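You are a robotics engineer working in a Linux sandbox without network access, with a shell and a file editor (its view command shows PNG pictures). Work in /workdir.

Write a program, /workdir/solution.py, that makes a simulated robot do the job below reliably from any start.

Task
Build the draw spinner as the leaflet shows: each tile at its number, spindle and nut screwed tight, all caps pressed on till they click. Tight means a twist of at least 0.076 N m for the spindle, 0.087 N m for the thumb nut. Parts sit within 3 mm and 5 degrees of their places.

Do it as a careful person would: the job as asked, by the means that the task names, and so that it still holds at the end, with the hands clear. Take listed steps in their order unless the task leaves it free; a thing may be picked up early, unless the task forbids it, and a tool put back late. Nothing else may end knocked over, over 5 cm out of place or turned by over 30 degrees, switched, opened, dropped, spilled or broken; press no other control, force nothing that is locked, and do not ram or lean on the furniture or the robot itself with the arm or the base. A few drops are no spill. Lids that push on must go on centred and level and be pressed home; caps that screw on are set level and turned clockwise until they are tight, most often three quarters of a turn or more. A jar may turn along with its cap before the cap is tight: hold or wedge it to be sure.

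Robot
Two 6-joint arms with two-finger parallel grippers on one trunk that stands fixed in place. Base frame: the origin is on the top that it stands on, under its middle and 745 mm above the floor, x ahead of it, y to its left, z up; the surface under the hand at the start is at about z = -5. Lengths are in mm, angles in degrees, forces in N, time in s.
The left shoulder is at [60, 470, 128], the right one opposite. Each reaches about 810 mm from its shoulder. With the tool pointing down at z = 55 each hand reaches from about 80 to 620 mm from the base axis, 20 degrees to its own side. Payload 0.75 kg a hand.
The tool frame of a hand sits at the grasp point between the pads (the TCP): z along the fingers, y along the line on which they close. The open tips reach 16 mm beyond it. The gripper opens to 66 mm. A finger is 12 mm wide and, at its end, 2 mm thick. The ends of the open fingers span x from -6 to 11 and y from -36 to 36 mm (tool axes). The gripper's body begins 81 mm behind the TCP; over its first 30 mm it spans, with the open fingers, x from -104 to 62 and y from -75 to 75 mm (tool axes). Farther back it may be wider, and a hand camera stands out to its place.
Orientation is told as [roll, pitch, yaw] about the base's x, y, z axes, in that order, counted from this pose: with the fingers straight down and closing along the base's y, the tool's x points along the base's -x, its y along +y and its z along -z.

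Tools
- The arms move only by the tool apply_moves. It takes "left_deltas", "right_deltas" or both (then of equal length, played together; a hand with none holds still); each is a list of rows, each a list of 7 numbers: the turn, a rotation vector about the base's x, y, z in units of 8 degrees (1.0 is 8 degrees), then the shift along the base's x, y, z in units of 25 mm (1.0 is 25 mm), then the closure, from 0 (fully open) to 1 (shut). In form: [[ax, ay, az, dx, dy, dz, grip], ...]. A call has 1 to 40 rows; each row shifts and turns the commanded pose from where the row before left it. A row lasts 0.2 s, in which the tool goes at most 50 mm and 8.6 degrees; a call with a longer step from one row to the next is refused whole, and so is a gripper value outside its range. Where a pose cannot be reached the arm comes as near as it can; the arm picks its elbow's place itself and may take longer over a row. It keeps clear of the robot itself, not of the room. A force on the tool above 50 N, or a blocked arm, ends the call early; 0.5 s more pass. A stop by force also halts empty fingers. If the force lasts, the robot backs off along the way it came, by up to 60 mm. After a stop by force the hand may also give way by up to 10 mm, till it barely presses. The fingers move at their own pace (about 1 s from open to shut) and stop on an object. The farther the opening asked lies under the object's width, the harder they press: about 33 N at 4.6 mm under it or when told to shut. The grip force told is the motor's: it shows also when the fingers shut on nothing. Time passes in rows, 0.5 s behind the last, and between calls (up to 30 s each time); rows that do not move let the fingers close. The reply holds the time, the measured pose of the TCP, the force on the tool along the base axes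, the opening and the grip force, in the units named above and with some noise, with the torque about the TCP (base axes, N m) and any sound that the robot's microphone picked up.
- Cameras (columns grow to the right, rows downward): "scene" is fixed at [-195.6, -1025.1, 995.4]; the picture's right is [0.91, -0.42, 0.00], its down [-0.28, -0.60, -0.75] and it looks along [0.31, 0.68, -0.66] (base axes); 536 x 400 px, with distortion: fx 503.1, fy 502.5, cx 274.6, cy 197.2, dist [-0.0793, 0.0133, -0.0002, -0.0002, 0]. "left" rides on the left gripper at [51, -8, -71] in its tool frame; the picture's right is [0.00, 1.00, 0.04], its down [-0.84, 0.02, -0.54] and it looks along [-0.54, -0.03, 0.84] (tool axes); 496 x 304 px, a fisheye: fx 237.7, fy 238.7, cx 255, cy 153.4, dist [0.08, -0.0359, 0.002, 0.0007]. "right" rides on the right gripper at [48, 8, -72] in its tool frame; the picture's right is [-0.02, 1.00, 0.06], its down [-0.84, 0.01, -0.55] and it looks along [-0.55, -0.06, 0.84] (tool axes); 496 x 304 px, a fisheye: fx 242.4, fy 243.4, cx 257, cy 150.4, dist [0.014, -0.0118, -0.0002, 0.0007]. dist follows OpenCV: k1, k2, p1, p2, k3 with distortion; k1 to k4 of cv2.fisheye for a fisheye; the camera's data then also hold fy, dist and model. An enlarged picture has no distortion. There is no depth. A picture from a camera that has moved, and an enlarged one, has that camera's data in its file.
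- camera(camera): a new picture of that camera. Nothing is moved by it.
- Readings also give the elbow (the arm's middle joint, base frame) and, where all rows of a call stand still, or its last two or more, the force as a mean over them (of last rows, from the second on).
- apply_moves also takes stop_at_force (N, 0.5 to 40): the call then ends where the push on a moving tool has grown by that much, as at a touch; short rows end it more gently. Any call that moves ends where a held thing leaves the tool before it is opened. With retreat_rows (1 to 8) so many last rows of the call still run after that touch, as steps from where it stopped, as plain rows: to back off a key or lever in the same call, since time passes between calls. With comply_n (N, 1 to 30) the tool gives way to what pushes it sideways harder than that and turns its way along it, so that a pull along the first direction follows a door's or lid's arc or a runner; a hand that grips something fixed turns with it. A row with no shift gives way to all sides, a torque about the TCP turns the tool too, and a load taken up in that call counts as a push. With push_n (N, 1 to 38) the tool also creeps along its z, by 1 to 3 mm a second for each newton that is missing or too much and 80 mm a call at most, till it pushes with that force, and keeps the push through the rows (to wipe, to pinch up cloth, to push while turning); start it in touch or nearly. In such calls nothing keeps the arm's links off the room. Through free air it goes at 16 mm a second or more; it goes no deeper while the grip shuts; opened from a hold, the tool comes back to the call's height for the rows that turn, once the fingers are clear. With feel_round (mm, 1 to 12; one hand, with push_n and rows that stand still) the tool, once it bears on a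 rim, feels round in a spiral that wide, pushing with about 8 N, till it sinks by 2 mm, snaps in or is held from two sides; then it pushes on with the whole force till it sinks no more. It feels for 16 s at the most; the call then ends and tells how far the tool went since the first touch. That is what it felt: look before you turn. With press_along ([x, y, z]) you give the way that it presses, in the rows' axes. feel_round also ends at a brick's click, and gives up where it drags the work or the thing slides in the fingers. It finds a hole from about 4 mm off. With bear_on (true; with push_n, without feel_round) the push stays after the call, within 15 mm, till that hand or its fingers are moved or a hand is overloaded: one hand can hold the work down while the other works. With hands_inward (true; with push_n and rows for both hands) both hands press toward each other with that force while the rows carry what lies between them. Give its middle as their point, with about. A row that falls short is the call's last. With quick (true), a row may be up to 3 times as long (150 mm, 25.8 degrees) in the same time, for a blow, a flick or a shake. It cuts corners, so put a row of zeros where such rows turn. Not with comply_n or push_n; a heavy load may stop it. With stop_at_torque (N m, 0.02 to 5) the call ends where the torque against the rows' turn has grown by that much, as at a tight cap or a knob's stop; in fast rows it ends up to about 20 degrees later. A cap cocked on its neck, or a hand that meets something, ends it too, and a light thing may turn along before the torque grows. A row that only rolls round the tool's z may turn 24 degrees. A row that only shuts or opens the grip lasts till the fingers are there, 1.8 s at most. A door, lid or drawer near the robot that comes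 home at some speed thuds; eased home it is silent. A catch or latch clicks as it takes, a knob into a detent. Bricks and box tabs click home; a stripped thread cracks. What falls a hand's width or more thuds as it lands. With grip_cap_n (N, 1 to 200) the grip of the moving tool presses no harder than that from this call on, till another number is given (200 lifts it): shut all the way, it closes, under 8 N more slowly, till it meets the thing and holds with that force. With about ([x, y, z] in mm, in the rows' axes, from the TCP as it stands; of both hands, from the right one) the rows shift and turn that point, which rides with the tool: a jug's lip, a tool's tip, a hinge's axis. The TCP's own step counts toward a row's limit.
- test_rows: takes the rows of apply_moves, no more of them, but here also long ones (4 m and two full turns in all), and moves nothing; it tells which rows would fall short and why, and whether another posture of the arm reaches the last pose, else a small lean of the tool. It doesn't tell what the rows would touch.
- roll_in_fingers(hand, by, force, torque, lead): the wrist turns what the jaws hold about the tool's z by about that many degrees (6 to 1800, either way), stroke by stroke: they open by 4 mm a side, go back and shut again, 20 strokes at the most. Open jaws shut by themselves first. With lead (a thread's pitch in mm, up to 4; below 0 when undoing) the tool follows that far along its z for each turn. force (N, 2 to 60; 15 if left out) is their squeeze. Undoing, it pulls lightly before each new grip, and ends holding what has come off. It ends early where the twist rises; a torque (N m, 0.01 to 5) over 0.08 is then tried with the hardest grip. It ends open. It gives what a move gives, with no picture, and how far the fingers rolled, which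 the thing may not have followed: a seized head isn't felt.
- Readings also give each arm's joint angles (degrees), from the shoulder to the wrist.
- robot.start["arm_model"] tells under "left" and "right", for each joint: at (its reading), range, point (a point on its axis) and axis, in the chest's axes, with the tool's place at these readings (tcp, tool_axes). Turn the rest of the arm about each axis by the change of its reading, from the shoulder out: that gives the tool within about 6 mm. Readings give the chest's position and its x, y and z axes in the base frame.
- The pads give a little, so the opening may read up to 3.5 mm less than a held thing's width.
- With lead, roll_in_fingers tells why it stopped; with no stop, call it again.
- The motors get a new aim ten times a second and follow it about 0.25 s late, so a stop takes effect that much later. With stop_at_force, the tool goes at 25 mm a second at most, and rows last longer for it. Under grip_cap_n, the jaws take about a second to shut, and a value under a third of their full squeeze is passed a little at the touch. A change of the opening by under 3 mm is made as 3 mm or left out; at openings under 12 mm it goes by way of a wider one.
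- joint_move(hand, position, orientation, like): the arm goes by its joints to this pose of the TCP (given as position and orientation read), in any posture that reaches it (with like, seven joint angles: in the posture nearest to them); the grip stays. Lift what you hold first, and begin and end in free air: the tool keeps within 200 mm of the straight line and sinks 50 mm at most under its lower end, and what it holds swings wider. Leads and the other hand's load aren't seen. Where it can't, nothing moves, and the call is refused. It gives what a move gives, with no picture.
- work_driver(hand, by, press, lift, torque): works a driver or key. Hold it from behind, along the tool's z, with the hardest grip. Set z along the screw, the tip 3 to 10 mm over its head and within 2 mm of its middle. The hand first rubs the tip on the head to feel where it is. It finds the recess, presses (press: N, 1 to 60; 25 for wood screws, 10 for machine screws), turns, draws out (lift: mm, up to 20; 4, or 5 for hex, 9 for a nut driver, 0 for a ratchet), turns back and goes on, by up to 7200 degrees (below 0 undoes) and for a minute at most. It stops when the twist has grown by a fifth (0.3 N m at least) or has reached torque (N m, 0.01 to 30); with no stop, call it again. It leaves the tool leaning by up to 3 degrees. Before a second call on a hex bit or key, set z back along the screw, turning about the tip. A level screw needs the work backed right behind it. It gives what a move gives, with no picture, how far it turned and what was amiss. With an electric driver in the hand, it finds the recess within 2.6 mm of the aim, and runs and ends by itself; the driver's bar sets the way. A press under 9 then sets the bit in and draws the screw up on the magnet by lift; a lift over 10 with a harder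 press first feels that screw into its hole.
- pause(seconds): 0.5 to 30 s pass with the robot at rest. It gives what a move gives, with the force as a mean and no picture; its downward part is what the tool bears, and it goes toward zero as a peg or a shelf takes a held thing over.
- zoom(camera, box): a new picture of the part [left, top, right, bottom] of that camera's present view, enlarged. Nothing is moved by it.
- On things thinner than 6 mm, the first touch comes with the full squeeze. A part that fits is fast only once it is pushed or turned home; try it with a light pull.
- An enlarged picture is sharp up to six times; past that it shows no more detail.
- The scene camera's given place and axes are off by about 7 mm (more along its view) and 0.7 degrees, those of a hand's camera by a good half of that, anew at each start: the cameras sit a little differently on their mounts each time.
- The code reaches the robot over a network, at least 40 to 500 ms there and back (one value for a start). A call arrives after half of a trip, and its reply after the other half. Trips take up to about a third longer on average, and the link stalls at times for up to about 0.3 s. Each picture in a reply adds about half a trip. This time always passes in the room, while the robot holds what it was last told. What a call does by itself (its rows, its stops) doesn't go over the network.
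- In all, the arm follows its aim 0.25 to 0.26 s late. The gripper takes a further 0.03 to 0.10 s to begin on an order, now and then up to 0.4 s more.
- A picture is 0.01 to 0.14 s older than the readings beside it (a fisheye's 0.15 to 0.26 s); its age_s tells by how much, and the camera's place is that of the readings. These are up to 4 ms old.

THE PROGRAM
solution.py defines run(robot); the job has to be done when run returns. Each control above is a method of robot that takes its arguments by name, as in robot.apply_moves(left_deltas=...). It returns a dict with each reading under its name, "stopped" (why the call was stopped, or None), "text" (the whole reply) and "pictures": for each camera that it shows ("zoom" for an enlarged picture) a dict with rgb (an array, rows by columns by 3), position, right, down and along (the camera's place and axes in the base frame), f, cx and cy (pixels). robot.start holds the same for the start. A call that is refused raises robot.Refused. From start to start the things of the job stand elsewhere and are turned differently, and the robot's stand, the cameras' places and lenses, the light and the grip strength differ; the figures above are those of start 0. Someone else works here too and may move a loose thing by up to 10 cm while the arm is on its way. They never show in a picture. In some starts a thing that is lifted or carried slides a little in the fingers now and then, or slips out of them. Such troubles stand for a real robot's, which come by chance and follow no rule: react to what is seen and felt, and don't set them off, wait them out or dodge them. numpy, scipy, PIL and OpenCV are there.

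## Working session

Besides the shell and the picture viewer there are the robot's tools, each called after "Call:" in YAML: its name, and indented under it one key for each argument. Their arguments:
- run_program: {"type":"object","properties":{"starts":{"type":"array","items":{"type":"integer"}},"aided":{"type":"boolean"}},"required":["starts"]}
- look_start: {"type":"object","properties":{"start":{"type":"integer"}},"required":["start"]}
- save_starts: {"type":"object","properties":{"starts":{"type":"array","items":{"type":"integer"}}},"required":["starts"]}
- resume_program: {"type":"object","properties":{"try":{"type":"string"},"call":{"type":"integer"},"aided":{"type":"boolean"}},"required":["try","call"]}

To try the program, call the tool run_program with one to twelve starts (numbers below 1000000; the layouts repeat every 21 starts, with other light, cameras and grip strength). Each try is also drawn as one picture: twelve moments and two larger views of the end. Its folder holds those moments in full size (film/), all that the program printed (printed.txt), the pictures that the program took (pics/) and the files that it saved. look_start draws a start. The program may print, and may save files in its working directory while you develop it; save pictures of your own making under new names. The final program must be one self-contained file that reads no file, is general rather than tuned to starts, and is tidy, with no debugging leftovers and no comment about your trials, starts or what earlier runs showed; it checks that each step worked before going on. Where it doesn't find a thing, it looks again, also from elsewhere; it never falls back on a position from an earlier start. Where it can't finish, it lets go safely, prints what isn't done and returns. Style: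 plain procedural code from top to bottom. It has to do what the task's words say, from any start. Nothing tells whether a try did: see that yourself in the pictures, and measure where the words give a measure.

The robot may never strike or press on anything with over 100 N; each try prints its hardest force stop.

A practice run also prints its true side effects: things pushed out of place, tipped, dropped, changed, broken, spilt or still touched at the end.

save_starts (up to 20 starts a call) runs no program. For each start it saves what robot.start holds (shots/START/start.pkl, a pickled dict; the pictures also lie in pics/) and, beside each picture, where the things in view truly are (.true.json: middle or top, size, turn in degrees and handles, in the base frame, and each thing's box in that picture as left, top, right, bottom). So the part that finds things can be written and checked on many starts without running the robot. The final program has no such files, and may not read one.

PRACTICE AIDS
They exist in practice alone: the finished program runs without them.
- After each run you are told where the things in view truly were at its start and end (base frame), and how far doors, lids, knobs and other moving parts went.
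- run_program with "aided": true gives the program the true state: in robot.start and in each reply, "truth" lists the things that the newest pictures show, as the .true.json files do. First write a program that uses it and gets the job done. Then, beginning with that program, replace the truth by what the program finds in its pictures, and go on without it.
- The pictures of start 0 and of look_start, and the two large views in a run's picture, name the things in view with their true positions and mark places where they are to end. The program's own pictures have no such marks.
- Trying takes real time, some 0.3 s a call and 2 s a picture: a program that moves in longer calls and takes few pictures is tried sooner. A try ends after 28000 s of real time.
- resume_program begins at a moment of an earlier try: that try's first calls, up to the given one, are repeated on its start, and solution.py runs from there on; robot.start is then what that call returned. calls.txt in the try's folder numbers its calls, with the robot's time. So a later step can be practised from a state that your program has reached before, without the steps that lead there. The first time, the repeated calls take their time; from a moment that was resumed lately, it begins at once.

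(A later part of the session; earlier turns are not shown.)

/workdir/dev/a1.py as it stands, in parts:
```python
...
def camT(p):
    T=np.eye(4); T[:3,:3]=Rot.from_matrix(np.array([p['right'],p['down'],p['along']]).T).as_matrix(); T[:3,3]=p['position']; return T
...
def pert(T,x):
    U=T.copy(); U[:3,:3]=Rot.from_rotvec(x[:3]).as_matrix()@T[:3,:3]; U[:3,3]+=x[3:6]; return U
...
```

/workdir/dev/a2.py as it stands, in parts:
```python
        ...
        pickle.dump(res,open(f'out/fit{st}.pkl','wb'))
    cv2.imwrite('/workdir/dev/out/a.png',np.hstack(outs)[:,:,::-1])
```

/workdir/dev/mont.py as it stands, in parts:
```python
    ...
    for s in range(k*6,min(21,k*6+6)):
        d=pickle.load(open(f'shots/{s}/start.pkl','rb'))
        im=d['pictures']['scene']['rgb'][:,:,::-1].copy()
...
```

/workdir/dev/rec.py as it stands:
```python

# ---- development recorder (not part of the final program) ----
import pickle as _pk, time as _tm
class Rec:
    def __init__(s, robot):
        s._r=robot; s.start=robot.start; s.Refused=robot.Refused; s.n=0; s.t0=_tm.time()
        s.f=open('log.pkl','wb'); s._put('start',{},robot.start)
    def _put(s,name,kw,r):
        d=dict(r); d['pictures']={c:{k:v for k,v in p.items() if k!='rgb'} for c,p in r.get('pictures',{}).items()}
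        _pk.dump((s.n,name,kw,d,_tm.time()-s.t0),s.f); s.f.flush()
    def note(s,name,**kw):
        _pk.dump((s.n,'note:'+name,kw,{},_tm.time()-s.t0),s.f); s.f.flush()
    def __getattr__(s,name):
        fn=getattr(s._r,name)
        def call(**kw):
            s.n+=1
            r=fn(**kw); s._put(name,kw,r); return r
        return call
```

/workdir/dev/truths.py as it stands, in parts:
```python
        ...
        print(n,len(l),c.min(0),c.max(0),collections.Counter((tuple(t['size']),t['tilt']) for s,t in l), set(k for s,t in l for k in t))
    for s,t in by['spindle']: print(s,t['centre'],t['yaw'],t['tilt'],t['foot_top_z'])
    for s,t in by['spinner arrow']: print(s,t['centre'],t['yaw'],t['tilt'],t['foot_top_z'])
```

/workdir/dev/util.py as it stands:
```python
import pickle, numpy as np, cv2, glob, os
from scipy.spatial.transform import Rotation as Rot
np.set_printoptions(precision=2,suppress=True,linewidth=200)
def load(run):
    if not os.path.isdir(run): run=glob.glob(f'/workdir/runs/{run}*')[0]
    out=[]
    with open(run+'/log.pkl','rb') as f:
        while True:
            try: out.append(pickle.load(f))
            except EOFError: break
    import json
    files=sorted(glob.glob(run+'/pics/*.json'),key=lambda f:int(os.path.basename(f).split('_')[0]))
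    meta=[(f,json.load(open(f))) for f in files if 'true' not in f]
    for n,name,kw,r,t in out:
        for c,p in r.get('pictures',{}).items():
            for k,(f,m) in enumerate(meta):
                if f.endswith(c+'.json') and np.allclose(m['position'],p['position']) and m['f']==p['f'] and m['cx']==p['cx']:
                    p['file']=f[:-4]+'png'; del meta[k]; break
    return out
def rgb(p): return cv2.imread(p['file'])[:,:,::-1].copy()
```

```bash
cd /workdir/dev && python3 - <<'E' 2>/dev/null
from util import *
L=load('006_start19')
for n,name,kw,r,t in L:
    x=[l for l in r['text'].split('\n') if not l.startswith(('left_','right_','chest','time')) and 'joints allow' not in l and 'times' not in l]
    if x: print(n,name,r.get('left_position'),r.get('left_joint angles'),r['stopped'],x,[k for k in r if not k.startswith(('left_','right_','chest'))])
E
cat > a3.py <<'E'
from a2 import *
DOWN=np.diag([-1.,1,-1])
def fk(m,chest,q):
    T=np.eye(4)
    for j in range(7):
        if j==2: continue
        a=np.array(m['axis'][j]); a/=np.linalg.norm(a); R=Rot.from_rotvec(a*np.radians(q[j]-m['at'][j])).as_matrix(); A=np.eye(4); A[:3,:3]=R; A[:3,3]=m['point'][j]-R@m['point'][j]; T=T@A
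    E=np.eye(4); E[:3,:3]=Rot.from_matrix(np.array(m['tool_axes']).T).as_matrix(); E[:3,3]=m['tcp']; T=T@E; T[:3,3]+=chest; return T
def read(r,h):
    T=np.eye(4); T[:3,:3]=Rot.from_euler('xyz',r[h+'_orientation'],degrees=True).as_matrix()@DOWN; T[:3,3]=r[h+'_position']; return T
def diff(A,B): return np.r_[Rot.from_matrix(A[:3,:3]@B[:3,:3].T).as_rotvec(degrees=True),A[:3,3]-B[:3,3]]
if __name__=='__main__':
  for st in (19,40,61):
    S=load(f'006_start{st}')[0][3]; F=pickle.load(open(f'out/fit{st}.pkl','rb'))
    for h in ('right','left'):
        m=S['arm_model'][h]; ch=np.array(S['chest position'])
        E=[e for e in F if e['h']==h and len(e['ob'][2])>115]
        d=np.array([diff(fk(m,ch,e['last'][h+'_joint angles']),read(e['last'],h)) for e in E]); 
        Xs=[np.linalg.inv(read(e['last'],h))@e['T'] for e in E]; X=Xs[0]
        print(st,h,len(E),'fk-read',d.mean(0),d.std(0),'X std',np.std([diff(x,X) for x in Xs],0),'chest',np.ptp([e['last']['chest position'] for e in E],0))
        def res(x,use):
            o=[]
            for e in E:
                q=np.array(e['last'][h+'_joint angles']); dq=np.insert(x[12:18],2,0)*use
                Tt=fk(m,ch,q+dq)@np.linalg.inv(fk(m,ch,q))@e['T']@np.linalg.inv(X)
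                W=pert(np.eye(4),x[6:12]*[0.01745*(1-use),0.01745*(1-use),0.01745,1,1,1]); c=np.eye(4); c[:3,3]=[331,-128,24]; W=c@W@np.linalg.inv(c)
                Y=pert(np.eye(4),x[:6]*([0.01745]*3+[1]*3))
                o.append(diff(W@Tt@Y,e['U']@np.linalg.inv(X)))
            return np.array(o)
        for use in (0,1):
            s=least_squares(lambda x:np.r_[(res(x,use)/[.05,.05,.05,.2,.2,.2]).ravel(),x/[1,1,3,5,5,5,1,1,1,1,1,1,.5,.5,.5,.5,.5,.5]],np.zeros(18))
            print('   use',use,'Y',s.x[:6],'W',s.x[6:12],'dq',s.x[12:],'res',res(s.x,use).std(0))
E
python3 a3.py
```

```text
5 camera None None None ['taken'] ['stopped', 'text', 'taken', 'truth', 'pictures']
97 apply_moves [325.8, 16.7, 231.1] [59.6, 47.5, 0.0, 13.8, 0.1, 118.5, 59.5] None ['left hand out of reach, approached as far as the arm can: row 12 (row 12: the arm is stretched; short by 34.0 mm and 0.0 degrees)'] ['stopped', 'text', 'time', 'left hand out of reach, approached as far as the arm can', "left joints allow a turn about the tool's z of", 'truth', 'pictures']
148 apply_moves [325.2, 21.0, 141.4] [59.1, 56.7, 0.0, 15.2, 1.1, 121.8, 34.1] None ['left hand out of reach, approached as far as the arm can: row 12 (row 12: the arm is stretched; short by 3.0 mm and 8.0 degrees)'] ['stopped', 'text', 'time', 'left hand out of reach, approached as far as the arm can', "left joints allow a turn about the tool's z of", 'truth', 'pictures']
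163 apply_moves [270.1, 210.3, 212.8] [57.7, -6.3, 0.0, 100.9, -11.2, 83.5, 174.8] None ['left hand out of reach, approached as far as the arm can: row 8 (row 8: joint 6 at its end (1 is at the shoulder); short by 10.0 mm and 6.0 degrees)'] ['stopped', 'text', 'time', 'left hand out of reach, approached as far as the arm can', "left joints allow a turn about the tool's z of", 'truth', 'pictures']
166 apply_moves [270.1, 210.4, 212.8] [57.7, -6.4, 0.0, 101.0, -11.2, 83.5, 174.8] None ['left hand out of reach, approached as far as the arm can: row 1 (row 1: joint 6 at its end (1 is at the shoulder); short by 20.0 mm and 7.0 degrees)'] ['stopped', 'text', 'time', 'left hand out of reach, approached as far as the arm can', "left joints allow a turn about the tool's z of", 'truth', 'pictures']
19 right 22 fk-read [ 0.   -0.01  0.    0.01  0.09  0.05] [0.05 0.05 0.05 0.2  0.21 0.31] X std [0.03 0.03 0.03 0.12 0.14 0.18] chest [0. 0. 0.]
   use 0 Y [-0.38  0.04  0.16 -0.9   1.98  1.51] W [-0.31  0.28  0.01 -0.16 -1.4   0.83] dq [0. 0. 0. 0. 0. 0.] res [0.12 0.07 0.11 0.36 0.32 0.31]
   use 1 Y [-0.39  0.05  0.13 -0.9   1.96  0.17] W [-0.   -0.    0.08  0.81  0.92 -0.74] dq [-0.1  -0.04 -0.   -0.    0.49  0.01] res [0.1  0.06 0.04 0.22 0.23 0.18]
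19 left 9 fk-read [-0.01 -0.   -0.01 -0.    0.    0.07] [0.04 0.06 0.05 0.23 0.21 0.37] X std [0.03 0.03 0.04 0.17 0.17 0.17] chest [0. 0. 0.]
   use 0 Y [-0.08  0.31  2.86 -2.42  0.23  2.53] W [-0.24  0.47 -0.04 -0.16  0.84  1.06] dq [0. 0. 0. 0. 0. 0.] res [0.05 0.02 0.11 0.35 0.2  0.38]
   use 1 Y [-0.01  0.35  2.6  -2.7   0.35  3.44] W [ 0.    0.   -0.44  0.59 -1.06 -1.82] dq [-0.21 -0.78  0.75  0.43  0.03 -0.05] res [0.06 0.05 0.1  0.32 0.23 0.27]
40 right 22 fk-read [ 0.02 -0.01 -0.02  0.11 -0.04  0.13] [0.05 0.05 0.06 0.29 0.26 0.27] X std [0.03 0.04 0.03 0.16 0.19 0.14] chest [0. 0. 0.]
   use 0 Y [  0.27  -0.19  -0.29   2.07   1.48 -10.61] W [-0.33  0.23  0.12  0.08 -1.31  1.11] dq [0. 0. 0. 0. 0. 0.] res [0.15 0.12 0.13 0.48 0.4  0.28]
   use 1 Y [  0.27  -0.17  -0.32   2.07   1.46 -11.88] W [-0.   -0.    0.16  0.73  0.82 -0.53] dq [-0.09 -0.01 -0.08 -0.04  0.51 -0.  ] res [0.14 0.11 0.08 0.34 0.33 0.19]
40 left 11 fk-read [-0.01 -0.01  0.03  0.29  0.1   0.29] [0.05 0.03 0.05 0.25 0.15 0.25] X std [0.02 0.03 0.03 0.1  0.1  0.09] chest [0. 0. 0.]
   use 0 Y [-0.54  0.82  3.01  1.49  3.01  3.7 ] W [-1.    0.85  1.05  2.67 -0.4   2.99] dq [0. 0. 0. 0. 0. 0.] res [0.25 1.6  0.55 1.54 0.75 3.34]
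   use 1 Y [-0.35  0.89  2.69  1.15  3.13  5.57] W [ -0.     0.    -0.07   2.89  -5.84 -10.25] dq [-0.65 -2.48  1.9   1.02  0.16  0.22] res [0.21 1.61 0.61 1.13 0.75 3.04]
61 right 22 fk-read [-0.01  0.01 -0.01 -0.12  0.02  0.06] [0.05 0.05 0.05 0.22 0.23 0.22] X std [0.11 0.07 0.04 0.18 0.14 0.19] chest [0. 0. 0.]
   use 0 Y [-0.27 -0.08  0.15 -0.91  3.71  1.15] W [-0.48  0.28  0.07 -0.2  -1.77  1.41] dq [0. 0. 0. 0. 0. 0.] res [0.16 0.13 0.13 0.55 0.55 0.37]
   use 1 Y [-0.26 -0.07  0.28 -0.91  3.67 -0.22] W [-0.    0.    0.05  0.63  0.73  0.62] dq [-0.07  0.11 -0.07 -0.09  0.53 -0.19] res [0.15 0.13 0.08 0.43 0.46 0.25]
61 left 9 fk-read [ 0.01 -0.01  0.   -0.04 -0.01  0.15] [0.05 0.03 0.03 0.22 0.21 0.31] X std [0.09 0.08 0.02 0.09 0.16 0.09] chest [0. 0. 0.]
   use 0 Y [-0.2   0.13  2.46 -0.85 -1.09  0.43] W [-0.38  0.49  0.01  0.23  0.17  1.25] dq [0. 0. 0. 0. 0. 0.] res [0.04 0.03 0.07 0.12 0.2  0.29]
   use 1 Y [-0.12  0.14  2.2  -0.99 -0.89  1.  ] W [-0.    0.   -0.49  0.65 -1.19 -2.71] dq [-0.21 -0.74  0.6   0.48  0.06  0.07] res [0.08 0.07 0.11 0.38 0.15 0.37]
```

```bash
cd /workdir/dev && cat > a4.py <<'E'
from a3 import *
import os; os.chdir('..'); from truths import allt
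def projd(p,P):
    T=camT(p); Q=(P-T[:3,3])@T[:3,:3]; x=Q[...,0]/Q[...,2]; y=Q[...,1]/Q[...,2]; r2=x*x+y*y; k=p['dist']
    s=1+k[0]*r2+k[1]*r2*r2
    return np.stack([x*s*p['f']+p['cx'],y*s*p['fy']+p['cy']],-1)
outs=[];res={}
for s in range(21):
    d=pickle.load(open(f'shots/{s}/start.pkl','rb')); p=d['pictures']['scene']; z=allt[s][0]['foot_top_z'][0]
    X,Y=np.meshgrid(np.arange(700,100,-2.),np.arange(300,-300,-2.),indexing='ij')
    uv=projd(p,np.dstack([X,Y,X*0+z+24])).astype(np.float32); im=cv2.remap(p['rgb'],uv[...,0],uv[...,1],cv2.INTER_LINEAR)
    f=im.astype(np.float32)+1; g=f/np.median(f[f.min(2)>110],0); br=((g[...,0]-g[...,2])/g.sum(2)>0.09)&(g[...,0]>g[...,1]*1.1)&(g[...,0]<0.95)
    sc=br*1.0-(g.min(2)>0.7)*1.0
    k=np.hypot(*np.mgrid[-66:67,-66:67]); R=cv2.filter2D(sc.astype(np.float32),-1,(k<60).astype(np.float32))-cv2.filter2D(br.astype(np.float32),-1,((k>60)&(k<66)).astype(np.float32))
    i,j=np.unravel_index(R.argmax(),R.shape); b=np.array([X[i,j],Y[i,j]]); res[s]=b
    sp=[t for t in allt[s] if t['name']=='spindle'][0]
    print(s,b,z,'L %.0f R %.0f'%(np.hypot(*(b-[60,470])),np.hypot(*(b-[60,-470]))),'spindle-base',np.array(sp['centre'][:2])-b,sp['tilt'],'far',max(min(np.hypot(t['centre'][0]-60,abs(t['centre'][1])-470),999) for t in allt[s]).round())
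    im=im.copy(); cv2.circle(im,(j,i),60,(0,255,0)); cv2.putText(im,str(s),(5,25),0,0.8,(255,255,0),2); outs.append(cv2.resize(im,(225,225),interpolation=cv2.INTER_AREA))
pickle.dump(res,open('dev/out/bases.pkl','wb'))
cv2.imwrite('dev/out/a.png',np.vstack([np.hstack(outs[i:i+7]) for i in (0,7,14)])[:,:,::-1])
E
python3 a4.py
```

```text
0 [ 354. -104.] -5.0 L 645 R 469 spindle-base [  64. -130.] 0 far 561.0
1 [308.  62.] -9.0 L 477 R 587 spindle-base [  86. -162.] 98 far 498.0
2 [254.   8.] -5.0 L 501 R 516 spindle-base [ 111. -259.] 98 far 525.0
3 [346. -10.] -6.0 L 559 R 542 spindle-base [  72. -176.] 0 far 504.0
4 [326.  20.] -3.0 L 523 R 558 spindle-base [ 160. -175.] 0 far 568.0
5 [348.  -6.] -9.0 L 556 R 546 spindle-base [  39. -164.] 98 far 535.0
6 [204. -12.] -3.0 L 503 R 480 spindle-base [  87. -181.] 98 far 380.0
7 [330.  -8.] -1.0 L 549 R 535 spindle-base [ -38. -197.] 98 far 557.0
8 [374. -68.] -4.0 L 623 R 510 spindle-base [  72. -161.] 98 far 579.0
9 [366. -90.] -2.0 L 638 R 488 spindle-base [ -28. -190.] 98 far 557.0
10 [290. -32.] -7.0 L 552 R 495 spindle-base [ -15. -143.] 98 far 490.0
11 [358. -66.] -4.0 L 613 R 502 spindle-base [ -77. -187.] 0 far 508.0
12 [340. -64.] 0.0 L 603 R 493 spindle-base [  30. -174.] 98 far 583.0
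13 [252.  -6.] -9.0 L 513 R 502 spindle-base [  69. -201.] 98 far 506.0
14 [336.  14.] -3.0 L 533 R 557 spindle-base [ 164. -163.] 0 far 545.0
15 [344.   6.] -4.0 L 544 R 554 spindle-base [  21. -197.] 98 far 519.0
16 [348. -14.] -2.0 L 563 R 539 spindle-base [  81. -278.] 98 far 477.0
17 [324.  62.] -1.0 L 486 R 594 spindle-base [  47. -232.] 98 far 439.0
18 [362. -66.] -5.0 L 615 R 504 spindle-base [  37. -185.] 98 far 568.0
19 [ 292. -114.] 0.0 L 628 R 425 spindle-base [ 115. -152.] 98 far 509.0
20 [308. -58.] -6.0 L 583 R 481 spindle-base [  70. -202.] 98 far 580.0
```

View /workdir/dev/out/a.png

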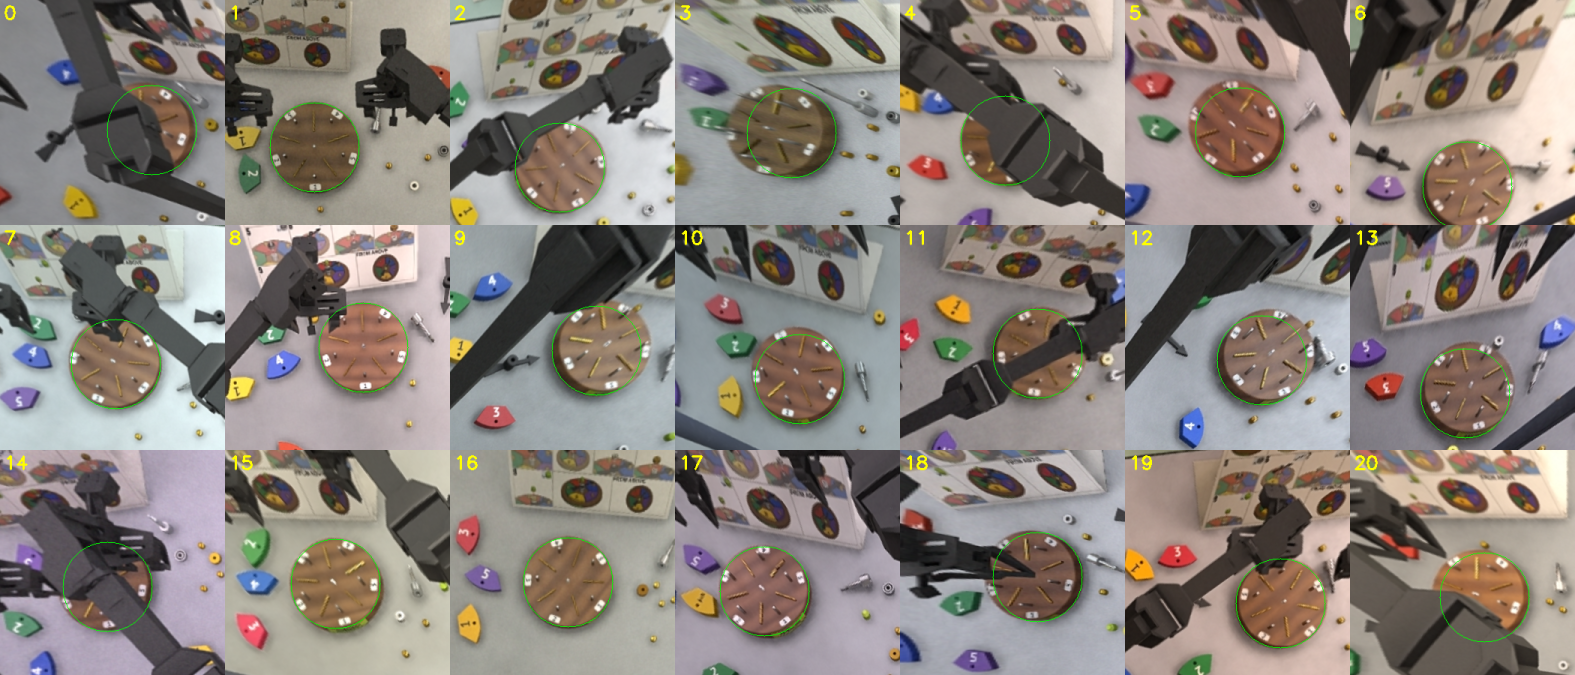

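```bash
cd /workdir && mkdir -p src && cat > dev/kin0.py <<'E'
import numpy as np, cv2
from scipy.spatial.transform import Rotation as Rot
SHOULDER={'left':np.array([60.,470,128]),'right':np.array([60.,-470,128])}
UPPER,FORE,TOOL=305.9,300.0,199.75
LINK_TO_TOOL=np.array([[0,0,1.],[0,1,0],[-1,0,0]])
DOWN=np.diag([-1.,1,-1])
def rot(ax,deg): return Rot.from_euler(ax,deg,degrees=True).as_matrix()
def pose(R,p):
    T=np.eye(4); T[:3,:3]=R; T[:3,3]=p; return T
def fk(h,q):
    A=rot('ZY',[q[0],-q[1]]); B=A@rot('Y',q[2]); C=B@rot('XYX',q[3:])
    return pose(C@LINK_TO_TOOL,SHOULDER[h]+A[:,0]*UPPER+B[:,0]*FORE+C[:,0]*TOOL)
def ik(h,T):
    w=T[:3,3]-T[:3,2]*TOOL-SHOULDER[h]; d=np.linalg.norm(w)
    bend=np.arccos(np.clip((d*d-UPPER**2-FORE**2)/(2*UPPER*FORE),-1,1))
    up=np.arctan2(w[2],np.hypot(w[0],w[1]))+np.arctan2(FORE*np.sin(bend),UPPER+FORE*np.cos(bend))
    q=np.degrees([np.arctan2(w[1],w[0]),up,bend])
    W=rot('ZY',[q[0],q[2]-q[1]]).T@T[:3,:3]@LINK_TO_TOOL.T
    return np.r_[q,Rot.from_matrix(W).as_euler('XYX',degrees=True)]
def read(r,h): return pose(rot('xyz',r[h+'_orientation'])@DOWN,r[h+'_position'])
def jac(h,q):
    T=fk(h,q); J=[]
    for j in range(6):
        U=fk(h,q+np.eye(6)[j]*0.01); J.append(np.r_[U[:3,3]-T[:3,3],Rot.from_matrix(U[:3,:3]@T[:3,:3].T).as_rotvec()]/np.radians(0.01))
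    return np.array(J).T
E
cat > dev/ex2.py <<'E'

def run(robot):
    robot=Rec(robot)
    H=('left','right')
    C={h:ik(h,read(robot.start,h)) for h in H}
    def to(goal,n,tag):
        rows={}
        for h in H:
            Ts=[fk(h,C[h]+(goal[h]-C[h])*k/n) for k in range(n+1)]
            rows[h+'_deltas']=[[float(x) for x in (*Rot.from_matrix(b[:3,:3]@a[:3,:3].T).as_rotvec(degrees=True)/8,*(b[:3,3]-a[:3,3])/25,0)] for a,b in zip(Ts,Ts[1:])]
            C[h]=goal[h]
        r=robot.apply_moves(**rows); robot.note('cmd',tag=tag,**C)
    rng=np.random.default_rng(0)
    for rr,z in ((520,130),(380,130),(220,130)):
        q0={h:ik(h,pose(DOWN,SHOULDER[h]*[1,1,0]+[rr,0,z])) for h in H}
        to(q0,16,'far')
        for a,n in ((3,3),(-3,3),(3,6),(-3,6),(3,1),(-3,1),(0,1),(0.4,1),(0.8,1),(1.2,1),(1.6,1),(1.3,1),(1.0,1),(0.7,1),(0.4,1),(0.1,1),(-0.2,1),(-0.5,1),(-0.8,1),(-0.8,1),(-0.8,10)):
            to({h:q0[h]+a*np.array([1,1,1,1,1,1]) for h in H},n,(a,n))
E
cat dev/kin0.py dev/rec.py dev/ex2.py > solution.py
```

```text
(no output)
```

Call:
run_program:
  starts: [19,29]
  aided: true

```text
start 19: the program crashed; ended at 11 s after 6 calls; force stops 0; side effects: none; picture: runs/007_start19/film.png
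truly, at the start (base frame, mm): yellow team tile middle [429.0, 261.0, 7.0], turned 43.0 degrees; green team tile middle [154.0, 98.0, 7.0], turned 121.0 degrees; red team tile middle [458.0, 152.0, 7.0], turned -86.0 degrees; blue team tile middle [126.0, 308.0, 7.0], turned 45.0 degrees; purple team tile middle [471.0, -551.0, 7.0], turned -36.0 degrees; ball bearing middle [188.0, -524.0, 5.0], turned -55.0 degrees; spinner arrow middle [345.0, 133.0, 10.0], turned -103.0 degrees; white spacer middle [280.0, -372.0, 5.0], turned 112.0 degrees; brass stud cap middle [217.0, -318.0, 6.0], turned 91.0 degrees; brass stud cap middle [289.0, -296.0, 6.0], turned -71.0 degrees; brass stud cap middle [240.0, -396.0, 6.0], turned 82.0 degrees; brass stud cap middle [487.0, -245.0, 6.0], turned 6.0 degrees; spindle middle [407.0, -266.0, 9.0], turned -165.0 degrees; thumb nut middle [328.0, -360.0, 6.0], turned -96.0 degrees; green end cap middle [181.0, -369.0, 8.0], turned -50.0 degrees; spinner base middle [331.0, -128.0, 23.0], turned -47.0 degrees
truly, at the end (base frame, mm): yellow team tile middle [429.0, 261.0, 7.0], turned 43.0 degrees; green team tile middle [154.0, 98.0, 7.0], turned 121.0 degrees; red team tile middle [458.0, 152.0, 7.0], turned -86.0 degrees; blue team tile middle [126.0, 308.0, 7.0], turned 45.0 degrees; purple team tile middle [471.0, -551.0, 7.0], turned -36.0 degrees; ball bearing middle [188.0, -524.0, 5.0], turned -55.0 degrees; spinner arrow middle [345.0, 133.0, 10.0], turned -103.0 degrees; white spacer middle [280.0, -372.0, 5.0], turned 112.0 degrees; brass stud cap middle [217.0, -318.0, 6.0], turned 91.0 degrees; brass stud cap middle [289.0, -296.0, 6.0], turned -71.0 degrees; brass stud cap middle [552.0, -348.0, 6.0],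 turned -67.0 degrees; brass stud cap middle [240.0, -396.0, 6.0], turned 82.0 degrees; brass stud cap middle [487.0, -245.0, 6.0], turned 6.0 degrees; spindle middle [407.0, -266.0, 9.0], turned -165.0 degrees; thumb nut middle [328.0, -360.0, 6.0], turned -96.0 degrees; green end cap middle [181.0, -369.0, 8.0], turned -50.0 degrees
Traceback (most recent call last):
  File "solution.py", line 61, in run
    to({h:q0[h]+a*np.array([1,1,1,1,1,1]) for h in H},n,(a,n))
    ~~^^^^^^^^^^^^^^^^^^^^^^^^^^^^^^^^^^^^^^^^^^^^^^^^^^^^^^^^
  File "solution.py", line 55, in to
    r=robot.apply_moves(**rows); robot.note('cmd',tag=tag,**C)
  File "solution.py", line 42, in call
    r=fn(**kw); s._put(name,kw,r); return r
Refused: row 1 steps farther than a row can; nothing moved

start 29: the program crashed; ended at 10 s after 6 calls; force stops 0; side effects: none; picture: runs/007_start29/film.png
truly, at the start (base frame, mm): yellow team tile middle [287.0, 284.0, 3.0], turned 102.0 degrees; green team tile middle [442.0, 192.0, 3.0], turned 102.0 degrees; red team tile middle [102.0, 129.0, 3.0], turned 59.0 degrees; blue team tile middle [352.0, 161.0, 3.0], turned -59.0 degrees; purple team tile middle [471.0, 380.0, 3.0], turned 147.0 degrees; ball bearing middle [479.0, -362.0, 1.0], turned 80.0 degrees; spinner arrow middle [566.0, -295.0, 6.0], turned 172.0 degrees; white spacer middle [131.0, -359.0, 1.0], turned 131.0 degrees; brass stud cap middle [299.0, -197.0, 2.0], turned -52.0 degrees; brass stud cap middle [187.0, -187.0, 2.0], turned 167.0 degrees; brass stud cap middle [294.0, -339.0, 2.0], turned 132.0 degrees; brass stud cap middle [423.0, -349.0, 2.0], turned 12.0 degrees; brass stud cap middle [351.0, -412.0, 2.0], turned 147.0 degrees; spindle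 middle [446.0, -229.0, 5.0], turned -91.0 degrees; thumb nut middle [482.0, 74.0, 2.0], turned -103.0 degrees; green end cap middle [349.0, -327.0, 4.0], turned 128.0 degrees
truly, at the end (base frame, mm): yellow team tile middle [287.0, 284.0, 3.0], turned 102.0 degrees; green team tile middle [442.0, 192.0, 3.0], turned 102.0 degrees; red team tile middle [102.0, 129.0, 3.0], turned 59.0 degrees; blue team tile middle [352.0, 161.0, 3.0], turned -59.0 degrees; purple team tile middle [471.0, 380.0, 3.0], turned 147.0 degrees; ball bearing middle [479.0, -362.0, 1.0], turned 80.0 degrees; spinner arrow middle [566.0, -295.0, 6.0], turned 172.0 degrees; white spacer middle [131.0, -359.0, 1.0], turned 131.0 degrees; brass stud cap middle [299.0, -197.0, 2.0], turned -52.0 degrees; brass stud cap middle [187.0, -187.0, 2.0], turned 167.0 degrees; brass stud cap middle [294.0, -339.0, 2.0], turned 132.0 degrees; brass stud cap middle [423.0, -349.0, 2.0], turned 12.0 degrees; brass stud cap middle [351.0, -412.0, 2.0], turned 147.0 degrees; spindle middle [446.0, -229.0, 5.0], turned -91.0 degrees; thumb nut middle [482.0, 74.0, 2.0], turned -103.0 degrees; green end cap middle [349.0, -327.0, 4.0], turned 128.0 degrees
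Traceback (most recent call last):
  File "solution.py", line 61, in run
    to({h:q0[h]+a*np.array([1,1,1,1,1,1]) for h in H},n,(a,n))
    ~~^^^^^^^^^^^^^^^^^^^^^^^^^^^^^^^^^^^^^^^^^^^^^^^^^^^^^^^^
  File "solution.py", line 55, in to
    r=robot.apply_moves(**rows); robot.note('cmd',tag=tag,**C)
  File "solution.py", line 42, in call
    r=fn(**kw); s._put(name,kw,r); return r
Refused: row 1 steps farther than a row can; nothing moved
```

```bash
cd /workdir/dev && cat > a5.py <<'E'
from util import *
from kin0 import *
for st in (19,29):
    L=load(f'007_start{st}')
    for h in ('left','right'):
        D=[];Tq=[];tags=[]
        for (n,name,kw,r,t),(n2,name2,kw2,r2,t2) in zip(L,L[1:]):
            if name2=='note:cmd':
                q=ik(h,read(r,h)); J=jac(h,q); tau=J.T@np.r_[np.array(r[h+'_force'])/1000,r[h+'_torque']]
                D.append(kw2[h]-q);Tq.append(tau);tags.append(kw2['tag'])
                if st==19 and h=='right' and len(D)<=22: print(kw2['tag'],kw2[h]-q,tau)
        D=np.array(D);Tq=np.array(Tq)
        for k in range(3):
            d=D[22*k:22*k+22];t=Tq[22*k:22*k+22]
            hi=d[[1,3,9,10,11]].mean(0); lo=d[[2,4,19]].mean(0)
            print(st,h,k,'half',(hi-lo)/2,'mid',(hi+lo)/2,'K',np.array([np.polyfit(d[:,j],t[:,j],1)[0] for j in range(6)]),'t0',np.array([np.polyfit(d[:,j],t[:,j],1)[1] for j in range(3)]))
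E
python3 a5.py
```

```text
Traceback (most recent call last):
  File "/workdir/dev/a5.py", line 15, in <module>
    hi=d[[1,3,9,10,11]].mean(0); lo=d[[2,4,19]].mean(0)
       ~^^^^^^^^^^^^^^^
IndexError: index 9 is out of bounds for axis 0 with size 5
```

```bash
cd /workdir && sed -i 's/(3,1),(-3,1),(0,1)/(3,2),(-3,2),(0,1)/' dev/ex2.py && cat dev/kin0.py dev/rec.py dev/ex2.py > solution.py; sed -i 's/007_/008_/' dev/a5.py
```

```text
(no output)
```

Call:
run_program:
  starts: [19,29]
  aided: true

```text
start 19: the program ran to its end; ended at 93 s after 66 calls; force stops 0; side effects: none; picture: runs/008_start19/film.png
truly, at the start (base frame, mm): yellow team tile middle [429.0, 261.0, 7.0], turned 43.0 degrees; green team tile middle [154.0, 98.0, 7.0], turned 121.0 degrees; red team tile middle [458.0, 152.0, 7.0], turned -86.0 degrees; blue team tile middle [126.0, 308.0, 7.0], turned 45.0 degrees; purple team tile middle [471.0, -551.0, 7.0], turned -36.0 degrees; ball bearing middle [188.0, -524.0, 5.0], turned -55.0 degrees; spinner arrow middle [345.0, 133.0, 10.0], turned -103.0 degrees; white spacer middle [280.0, -372.0, 5.0], turned 112.0 degrees; brass stud cap middle [217.0, -318.0, 6.0], turned 91.0 degrees; brass stud cap middle [289.0, -296.0, 6.0], turned -71.0 degrees; brass stud cap middle [240.0, -396.0, 6.0], turned 82.0 degrees; brass stud cap middle [487.0, -245.0, 6.0], turned 6.0 degrees; spindle middle [407.0, -266.0, 9.0], turned -165.0 degrees; thumb nut middle [328.0, -360.0, 6.0], turned -96.0 degrees; green end cap middle [181.0, -369.0, 8.0], turned -50.0 degrees; spinner base middle [331.0, -128.0, 23.0], turned -47.0 degrees
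truly, at the end (base frame, mm): yellow team tile middle [429.0, 261.0, 7.0], turned 43.0 degrees; green team tile middle [154.0, 98.0, 7.0], turned 121.0 degrees; red team tile middle [458.0, 152.0, 7.0], turned -86.0 degrees; blue team tile middle [126.0, 308.0, 7.0], turned 45.0 degrees; purple team tile middle [471.0, -551.0, 7.0], turned -36.0 degrees; ball bearing middle [188.0, -524.0, 5.0], turned -55.0 degrees; spinner arrow middle [345.0, 133.0, 10.0], turned -103.0 degrees; white spacer middle [280.0, -372.0, 5.0], turned 112.0 degrees; brass stud cap middle [217.0, -318.0, 6.0], turned 91.0 degrees; brass stud cap middle [289.0, -296.0, 6.0], turned -71.0 degrees; brass stud cap middle [552.0, -348.0, 6.0], turned -67.0 degrees; brass stud cap middle [240.0, -396.0, 6.0], turned 82.0 degrees; brass stud cap middle [487.0, -245.0, 6.0], turned 6.0 degrees; spindle middle [407.0, -266.0, 9.0], turned -165.0 degrees; thumb nut middle [328.0, -360.0, 6.0], turned -96.0 degrees; green end cap middle [181.0, -369.0, 8.0], turned -50.0 degrees

start 29: the program ran to its end; ended at 77 s after 66 calls; force stops 0; side effects: none; picture: runs/008_start29/film.png
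truly, at the start (base frame, mm): yellow team tile middle [287.0, 284.0, 3.0], turned 102.0 degrees; green team tile middle [442.0, 192.0, 3.0], turned 102.0 degrees; red team tile middle [102.0, 129.0, 3.0], turned 59.0 degrees; blue team tile middle [352.0, 161.0, 3.0], turned -59.0 degrees; purple team tile middle [471.0, 380.0, 3.0], turned 147.0 degrees; ball bearing middle [479.0, -362.0, 1.0], turned 80.0 degrees; spinner arrow middle [566.0, -295.0, 6.0], turned 172.0 degrees; white spacer middle [131.0, -359.0, 1.0], turned 131.0 degrees; brass stud cap middle [299.0, -197.0, 2.0], turned -52.0 degrees; brass stud cap middle [187.0, -187.0, 2.0], turned 167.0 degrees; brass stud cap middle [294.0, -339.0, 2.0], turned 132.0 degrees; brass stud cap middle [423.0, -349.0, 2.0], turned 12.0 degrees; brass stud cap middle [351.0, -412.0, 2.0], turned 147.0 degrees; spindle middle [446.0, -229.0, 5.0], turned -91.0 degrees; thumb nut middle [482.0, 74.0, 2.0], turned -103.0 degrees; green end cap middle [349.0, -327.0, 4.0], turned 128.0 degrees
truly, at the end (base frame, mm): yellow team tile middle [287.0, 284.0, 3.0], turned 102.0 degrees; green team tile middle [442.0, 192.0, 3.0], turned 102.0 degrees; red team tile middle [102.0, 129.0, 3.0], turned 59.0 degrees; blue team tile middle [352.0, 161.0, 3.0], turned -59.0 degrees; purple team tile middle [471.0, 380.0, 3.0], turned 147.0 degrees; ball bearing middle [479.0, -362.0, 1.0], turned 80.0 degrees; spinner arrow middle [566.0, -295.0, 6.0], turned 172.0 degrees; white spacer middle [131.0, -359.0, 1.0], turned 131.0 degrees; brass stud cap middle [299.0, -197.0, 2.0], turned -52.0 degrees; brass stud cap middle [187.0, -187.0, 2.0], turned 167.0 degrees; brass stud cap middle [294.0, -339.0, 2.0],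 turned 132.0 degrees; brass stud cap middle [423.0, -349.0, 2.0], turned 12.0 degrees; brass stud cap middle [351.0, -412.0, 2.0], turned 147.0 degrees; spindle middle [446.0, -229.0, 5.0], turned -91.0 degrees; thumb nut middle [482.0, 74.0, 2.0], turned -103.0 degrees; green end cap middle [349.0, -327.0, 4.0], turned 128.0 degrees
```

```bash
cd /workdir/dev && python3 a5.py
```

```text
19 left 0 half [ 0.16  0.83  0.64  0.14 -0.05  0.14] mid [-0.48  0.23 -0.17  1.18 -0.42 -0.57] K [-0.79  1.04 -5.31 -0.59 -0.22 -0.3 ] t0 [-0.37 -0.68 -0.41]
19 left 1 half [0.09 0.7  0.65 0.28 0.04 0.09] mid [-0.72 -0.36  0.12  1.19 -0.95 -0.98] K [-0.73  0.33 -3.91 -0.91 -3.68 -0.26] t0 [-0.58 -0.24  1.09]
19 left 2 half [-0.05  0.3   0.51  0.28  0.12 -0.21] mid [-1.3  -1.    0.79  1.22 -1.91 -1.7 ] K [-0.4   1.31 -4.37 -1.55 -4.4  -0.02] t0 [-0.53  1.21  3.46]
far [ 0.35 -0.58 -1.25 -0.8  -0.34  0.08] [-0.06 -1.86  4.55 -0.07  3.27  0.11]
(3, 3) [ 0.5   1.3   0.45 -0.69 -0.28  0.32] [-0.41  0.67 -3.96 -0.18 -3.33 -0.1 ]
(-3, 3) [ 0.19  0.05 -0.39 -1.01 -0.34  0.03] [ 0.25 -1.71  4.47  0.32  3.45  0.1 ]
(3, 6) [ 0.7   1.45  0.39 -0.68 -0.09  0.43] [-0.67  1.16 -4.35 -0.29 -3.39 -0.09]
(-3, 6) [ 0.18 -0.29 -1.24 -0.99 -0.24  0.11] [ 0.39 -1.9   4.54  0.38  3.39  0.13]
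(3, 2) [ 0.55  0.84 -0.4  -0.65  0.38  0.81] [ 0.1   0.7  -4.05  0.05 -3.35 -0.11]
(-3, 2) [ 0.66 -0.45 -1.39 -1.3  -0.06  0.11] [-0.24 -1.92  4.62  0.16  3.46  0.11]
(0, 1) [ 0.52  0.95 -0.36 -0.68  0.2   1.04] [ 0.33  0.91 -4.21  0.02 -3.55 -0.08]
(0.4, 1) [ 0.76  1.09 -0.18 -0.59 -0.04  0.79] [ 0.08  0.53 -3.9  -0.07 -3.4  -0.14]
(0.8, 1) [ 0.82  1.06 -0.32 -0.9   0.27  0.87] [-0.3   0.83 -4.11 -0.21 -3.45 -0.1 ]
(1.2, 1) [ 0.67  1.21 -0.18 -0.72  0.2   0.81] [-0.36  0.58 -3.73 -0.19 -3.21 -0.08]
(1.6, 1) [ 0.66  1.18 -0.22 -0.54  0.13  0.78] [-0.58  1.06 -4.39 -0.31 -3.53 -0.15]
(1.3, 1) [ 0.37  0.86 -0.55 -0.84 -0.26  0.49] [-0.01 -0.59 -1.21  0.07 -1.41 -0.  ]
(1.0, 1) [ 0.18  0.55 -0.84 -0.93 -0.09  0.31] [ 0.01 -1.25  1.63  0.09  0.89  0.1 ]
(0.7, 1) [ 0.18  0.17 -1.22 -1.12 -0.09  0.22] [ 0.34 -1.96  3.33  0.2   2.07  0.08]
(0.4, 1) [ 0.18 -0.09 -0.97 -1.21 -0.11  0.22] [ 0.26 -1.56  3.59  0.15  2.53  0.09]
(0.1, 1) [ 0.07 -0.21 -0.92 -1.    0.01  0.21] [-0.08 -1.07  3.3   0.07  2.55  0.08]
(-0.2, 1) [ 0.22 -0.02 -0.6  -1.3  -0.33  0.26] [ 0.25 -1.71  4.41  0.19  3.17  0.11]
(-0.5, 1) [ 0.21 -0.19 -0.94 -1.3  -0.06  0.25] [ 0.22 -1.83  4.1   0.17  2.9   0.09]
(-0.8, 1) [ 0.12  0.15 -0.41 -1.   -0.44  0.13] [ 0.71 -1.43  3.25  0.3   2.35  0.09]
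(-0.8, 1) [ 0.19  0.02 -0.65 -1.   -0.13  0.2 ] [-0.08 -0.92  2.57  0.01  1.99  0.11]
(-0.8, 10) [ 0.19  0.02 -0.65 -1.   -0.13  0.2 ] [ 0.46 -0.51  2.47  0.22  2.12  0.08]
19 right 0 half [0.25 0.63 0.35 0.15 0.19 0.28] mid [ 0.42  0.61 -0.33 -0.85 -0.15  0.37] K [-0.97  1.68 -6.1  -0.57 -8.66 -0.29] t0 [ 0.4  -1.32 -2.97]
19 right 1 half [0.24 0.47 0.57 0.23 0.01 0.21] mid [ 0.6  -0.06 -0.3  -0.94 -0.44  0.86] K [-0.62  0.84 -4.54 -0.67 -1.   -0.26] t0 [ 0.38 -0.31 -0.69]
19 right 2 half [0.22 0.07 0.48 0.3  0.15 0.16] mid [ 1.05 -0.62  0.23 -0.99 -1.05  1.23] K [-0.64  1.15 -4.27 -0.96 -3.47 -0.15] t0 [0.64 0.56 1.2 ]
29 left 0 half [0.18 0.68 0.5  0.13 0.02 0.35] mid [-0.64  0.53  0.51  1.33 -1.2  -0.63] K [-0.42  1.35 -4.44 -0.79  0.69 -0.27] t0 [-0.32 -1.    2.71]
29 left 1 half [0.16 0.64 0.69 0.15 0.01 0.24] mid [-0.73 -0.25  0.31  1.42 -1.31 -1.08] K [-0.4   0.67 -4.15 -0.85 -4.82 -0.32] t0 [-0.37 -0.36  2.43]
29 left 2 half [ 0.14  0.26  0.68  0.18 -0.    0.22] mid [-1.49 -1.06  0.78  1.42 -2.19 -1.9 ] K [-0.57  1.21 -3.76 -1.36 -1.49 -0.28] t0 [-0.89  1.07  3.59]
29 right 0 half [0.28 0.59 0.17 0.17 0.26 0.16] mid [ 0.2   0.47 -0.77 -0.54  0.47  0.21] K [-0.59  0.59 -1.47 -0.65 -3.29 -0.25] t0 [ 0.09 -0.56 -1.41]
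29 right 1 half [0.25 0.41 0.15 0.28 0.39 0.09] mid [ 0.31 -0.08 -0.32 -0.62 -0.27  0.49] K [-0.59  0.7  -4.11 -0.76 -3.   -0.18] t0 [ 0.16 -0.36 -1.1 ]
29 right 2 half [0.28 0.25 0.52 0.32 0.08 0.1 ] mid [ 0.5  -0.74  0.05 -0.63 -0.68  0.68] K [-0.49  0.61 -3.76 -1.23 -1.37 -0.18] t0 [0.18 0.28 0.57]
```

```bash
cd /workdir && cat > dev/ex3.py <<'E'

PLAY=np.array([0.22,0.55,0.5,0.2,0.12,0.2])
NOW={}; AIM={}; GRIP={'left':0.,'right':0.}
def joints(h): return ik(h,read(NOW,h))
def to_cyl(h,q):
    r=UPPER*np.cos(np.radians(q[1]))+FORE*np.cos(np.radians(q[1]-q[2])); z=UPPER*np.sin(np.radians(q[1]))+FORE*np.sin(np.radians(q[1]-q[2]))
    return np.array([q[0],r,z,q[3],q[4]+q[2]-q[1],q[5]])
def from_cyl(h,u):
    d=np.hypot(u[1],u[2]); bend=np.arccos(np.clip((d*d-UPPER**2-FORE**2)/(2*UPPER*FORE),-1,1))
    up=np.degrees(np.arctan2(u[2],u[1])+np.arctan2(FORE*np.sin(bend),UPPER+FORE*np.cos(bend))); bend=np.degrees(bend)
    return np.array([u[0],up,bend,u[3],u[4]-bend+up,u[5]])
def move(robot,goals,step=40,tag=None):
    n=1
    while True:
        rows={}; aims={}
        for h,T in goals.items():
            q0=joints(h); q1=ik(h,T); a,b=to_cyl(h,q0),to_cyl(h,q1)
            qs=np.array([from_cyl(h,a+(b-a)*k/n) for k in range(n+1)])
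            cs=[AIM[h]]+[q+PLAY*np.clip((q-p)*n/0.1,-1,1) for p,q in zip(qs,qs[1:])]
            Ts=[fk(h,c) for c in cs]; aims[h]=cs[-1]
            rows[h]=np.array([(*Rot.from_matrix(b[:3,:3]@a[:3,:3].T).as_rotvec(degrees=True)/8,*(b[:3,3]-a[:3,3])/25,GRIP[h]) for a,b in zip(Ts,Ts[1:])])
        if all(np.linalg.norm(r[:,:3],axis=1).max()<1.05 and np.linalg.norm(r[:,3:6],axis=1).max()*25<step for r in rows.values()): break
        n+=1
    q0={h:joints(h) for h in goals}
    NOW.update(robot.apply_moves(**{h+'_deltas':r.tolist() for h,r in rows.items()}))
    for h in goals:
        q=joints(h); e=np.clip(aims[h]-q,-PLAY,PLAY); want=aims[h]-ik(h,goals[h])
        moved=(abs(q-q0[h])>0.25)
        robot.note('move',h=h,goal=goals[h],tag=tag,aim0=AIM[h],aim=aims[h],q0=q0[h],q=q)
        AIM[h]=q+np.where(moved,want,e)
def run(robot):
    robot=Rec(robot); NOW.update(robot.start); H=('left','right'); S={'left':1,'right':-1}
    truth=robot.start['truth']; truth=truth['things'] if isinstance(truth,dict) else truth
    for h in H: AIM[h]=joints(h)
    move(robot,{h:pose(DOWN,[*NOW[h+'_position'][:2],250]) for h in H})
    for x,y,z in ((200,270,260),(330,480,260),(470,330,260)):
        move(robot,{h:pose(DOWN,[x,y*S[h],z]) for h in H}); NOW.update(robot.pause(seconds=0.5))
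        for h in H:
            for box in ([40,0,262,150],[234,0,456,150]): robot.zoom(camera=h,box=box); robot.note('survey')
        if x==330:
            for g in (0.7,0.35,0):
                NOW.update(robot.apply_moves(left_deltas=[[0]*6+[g]],right_deltas=[[0]*6+[g]])); NOW.update(robot.pause(seconds=0.5))
                for h in H: robot.zoom(camera=h,box=[135,60,365,220]); robot.note('fingers')
    for h in H:
        s=S[h]
        for x,y,z,yaw in ((320,110,230,0),(290,80,160,-60),(260,50,150,-130),(260,50,150,30)):
            move(robot,{h:pose(rot('z',yaw*s)@DOWN,[x,y*s,z])}); NOW.update(robot.pause(seconds=0.5))
            robot.zoom(camera=h,box=[20,0,476,304]); robot.note('base')
        for t in sorted(truth,key=lambda t:np.arctan2(470-abs(t['centre'][1]),t['centre'][0]-60),reverse=True):
            c=np.array(t['centre']); d=c[:2]-SHOULDER[h][:2]
            if c[1]*s<0 or not 190<np.linalg.norm(d)<530 or (c[0]>400 and abs(c[1])<370) or 'base' in t['name']: continue
            az=np.degrees(np.arctan2(d[1],d[0])); yaw=(t['yaw']-az+90)%180-90+az
            T=pose(rot('z',yaw)@DOWN,[c[0],c[1],130]); move(robot,{h:T})
            if not any(u['name']=='spindle' and u['tilt']==0 and np.hypot(*(np.array(u['centre'])-c)[:2])<90 for u in truth):
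                U=T.copy(); U[2,3]=t['foot_top_z'][0]+80; move(robot,{h:U},tag=0)
                if 'cap' in t['name']:
                    for k in (1,2,3): move(robot,{h:U},tag=k)
            NOW.update(robot.pause(seconds=0.5))
            robot.zoom(camera=h,box=[135,20,365,180] if max(t['size'])>50 else [180,30,320,160]); robot.note('close',thing=t)
            move(robot,{h:T})
        move(robot,{h:pose(DOWN,[330,400*s,260])})
E
cat dev/kin0.py dev/rec.py dev/ex3.py > solution.py
```

```text
(no output)
```

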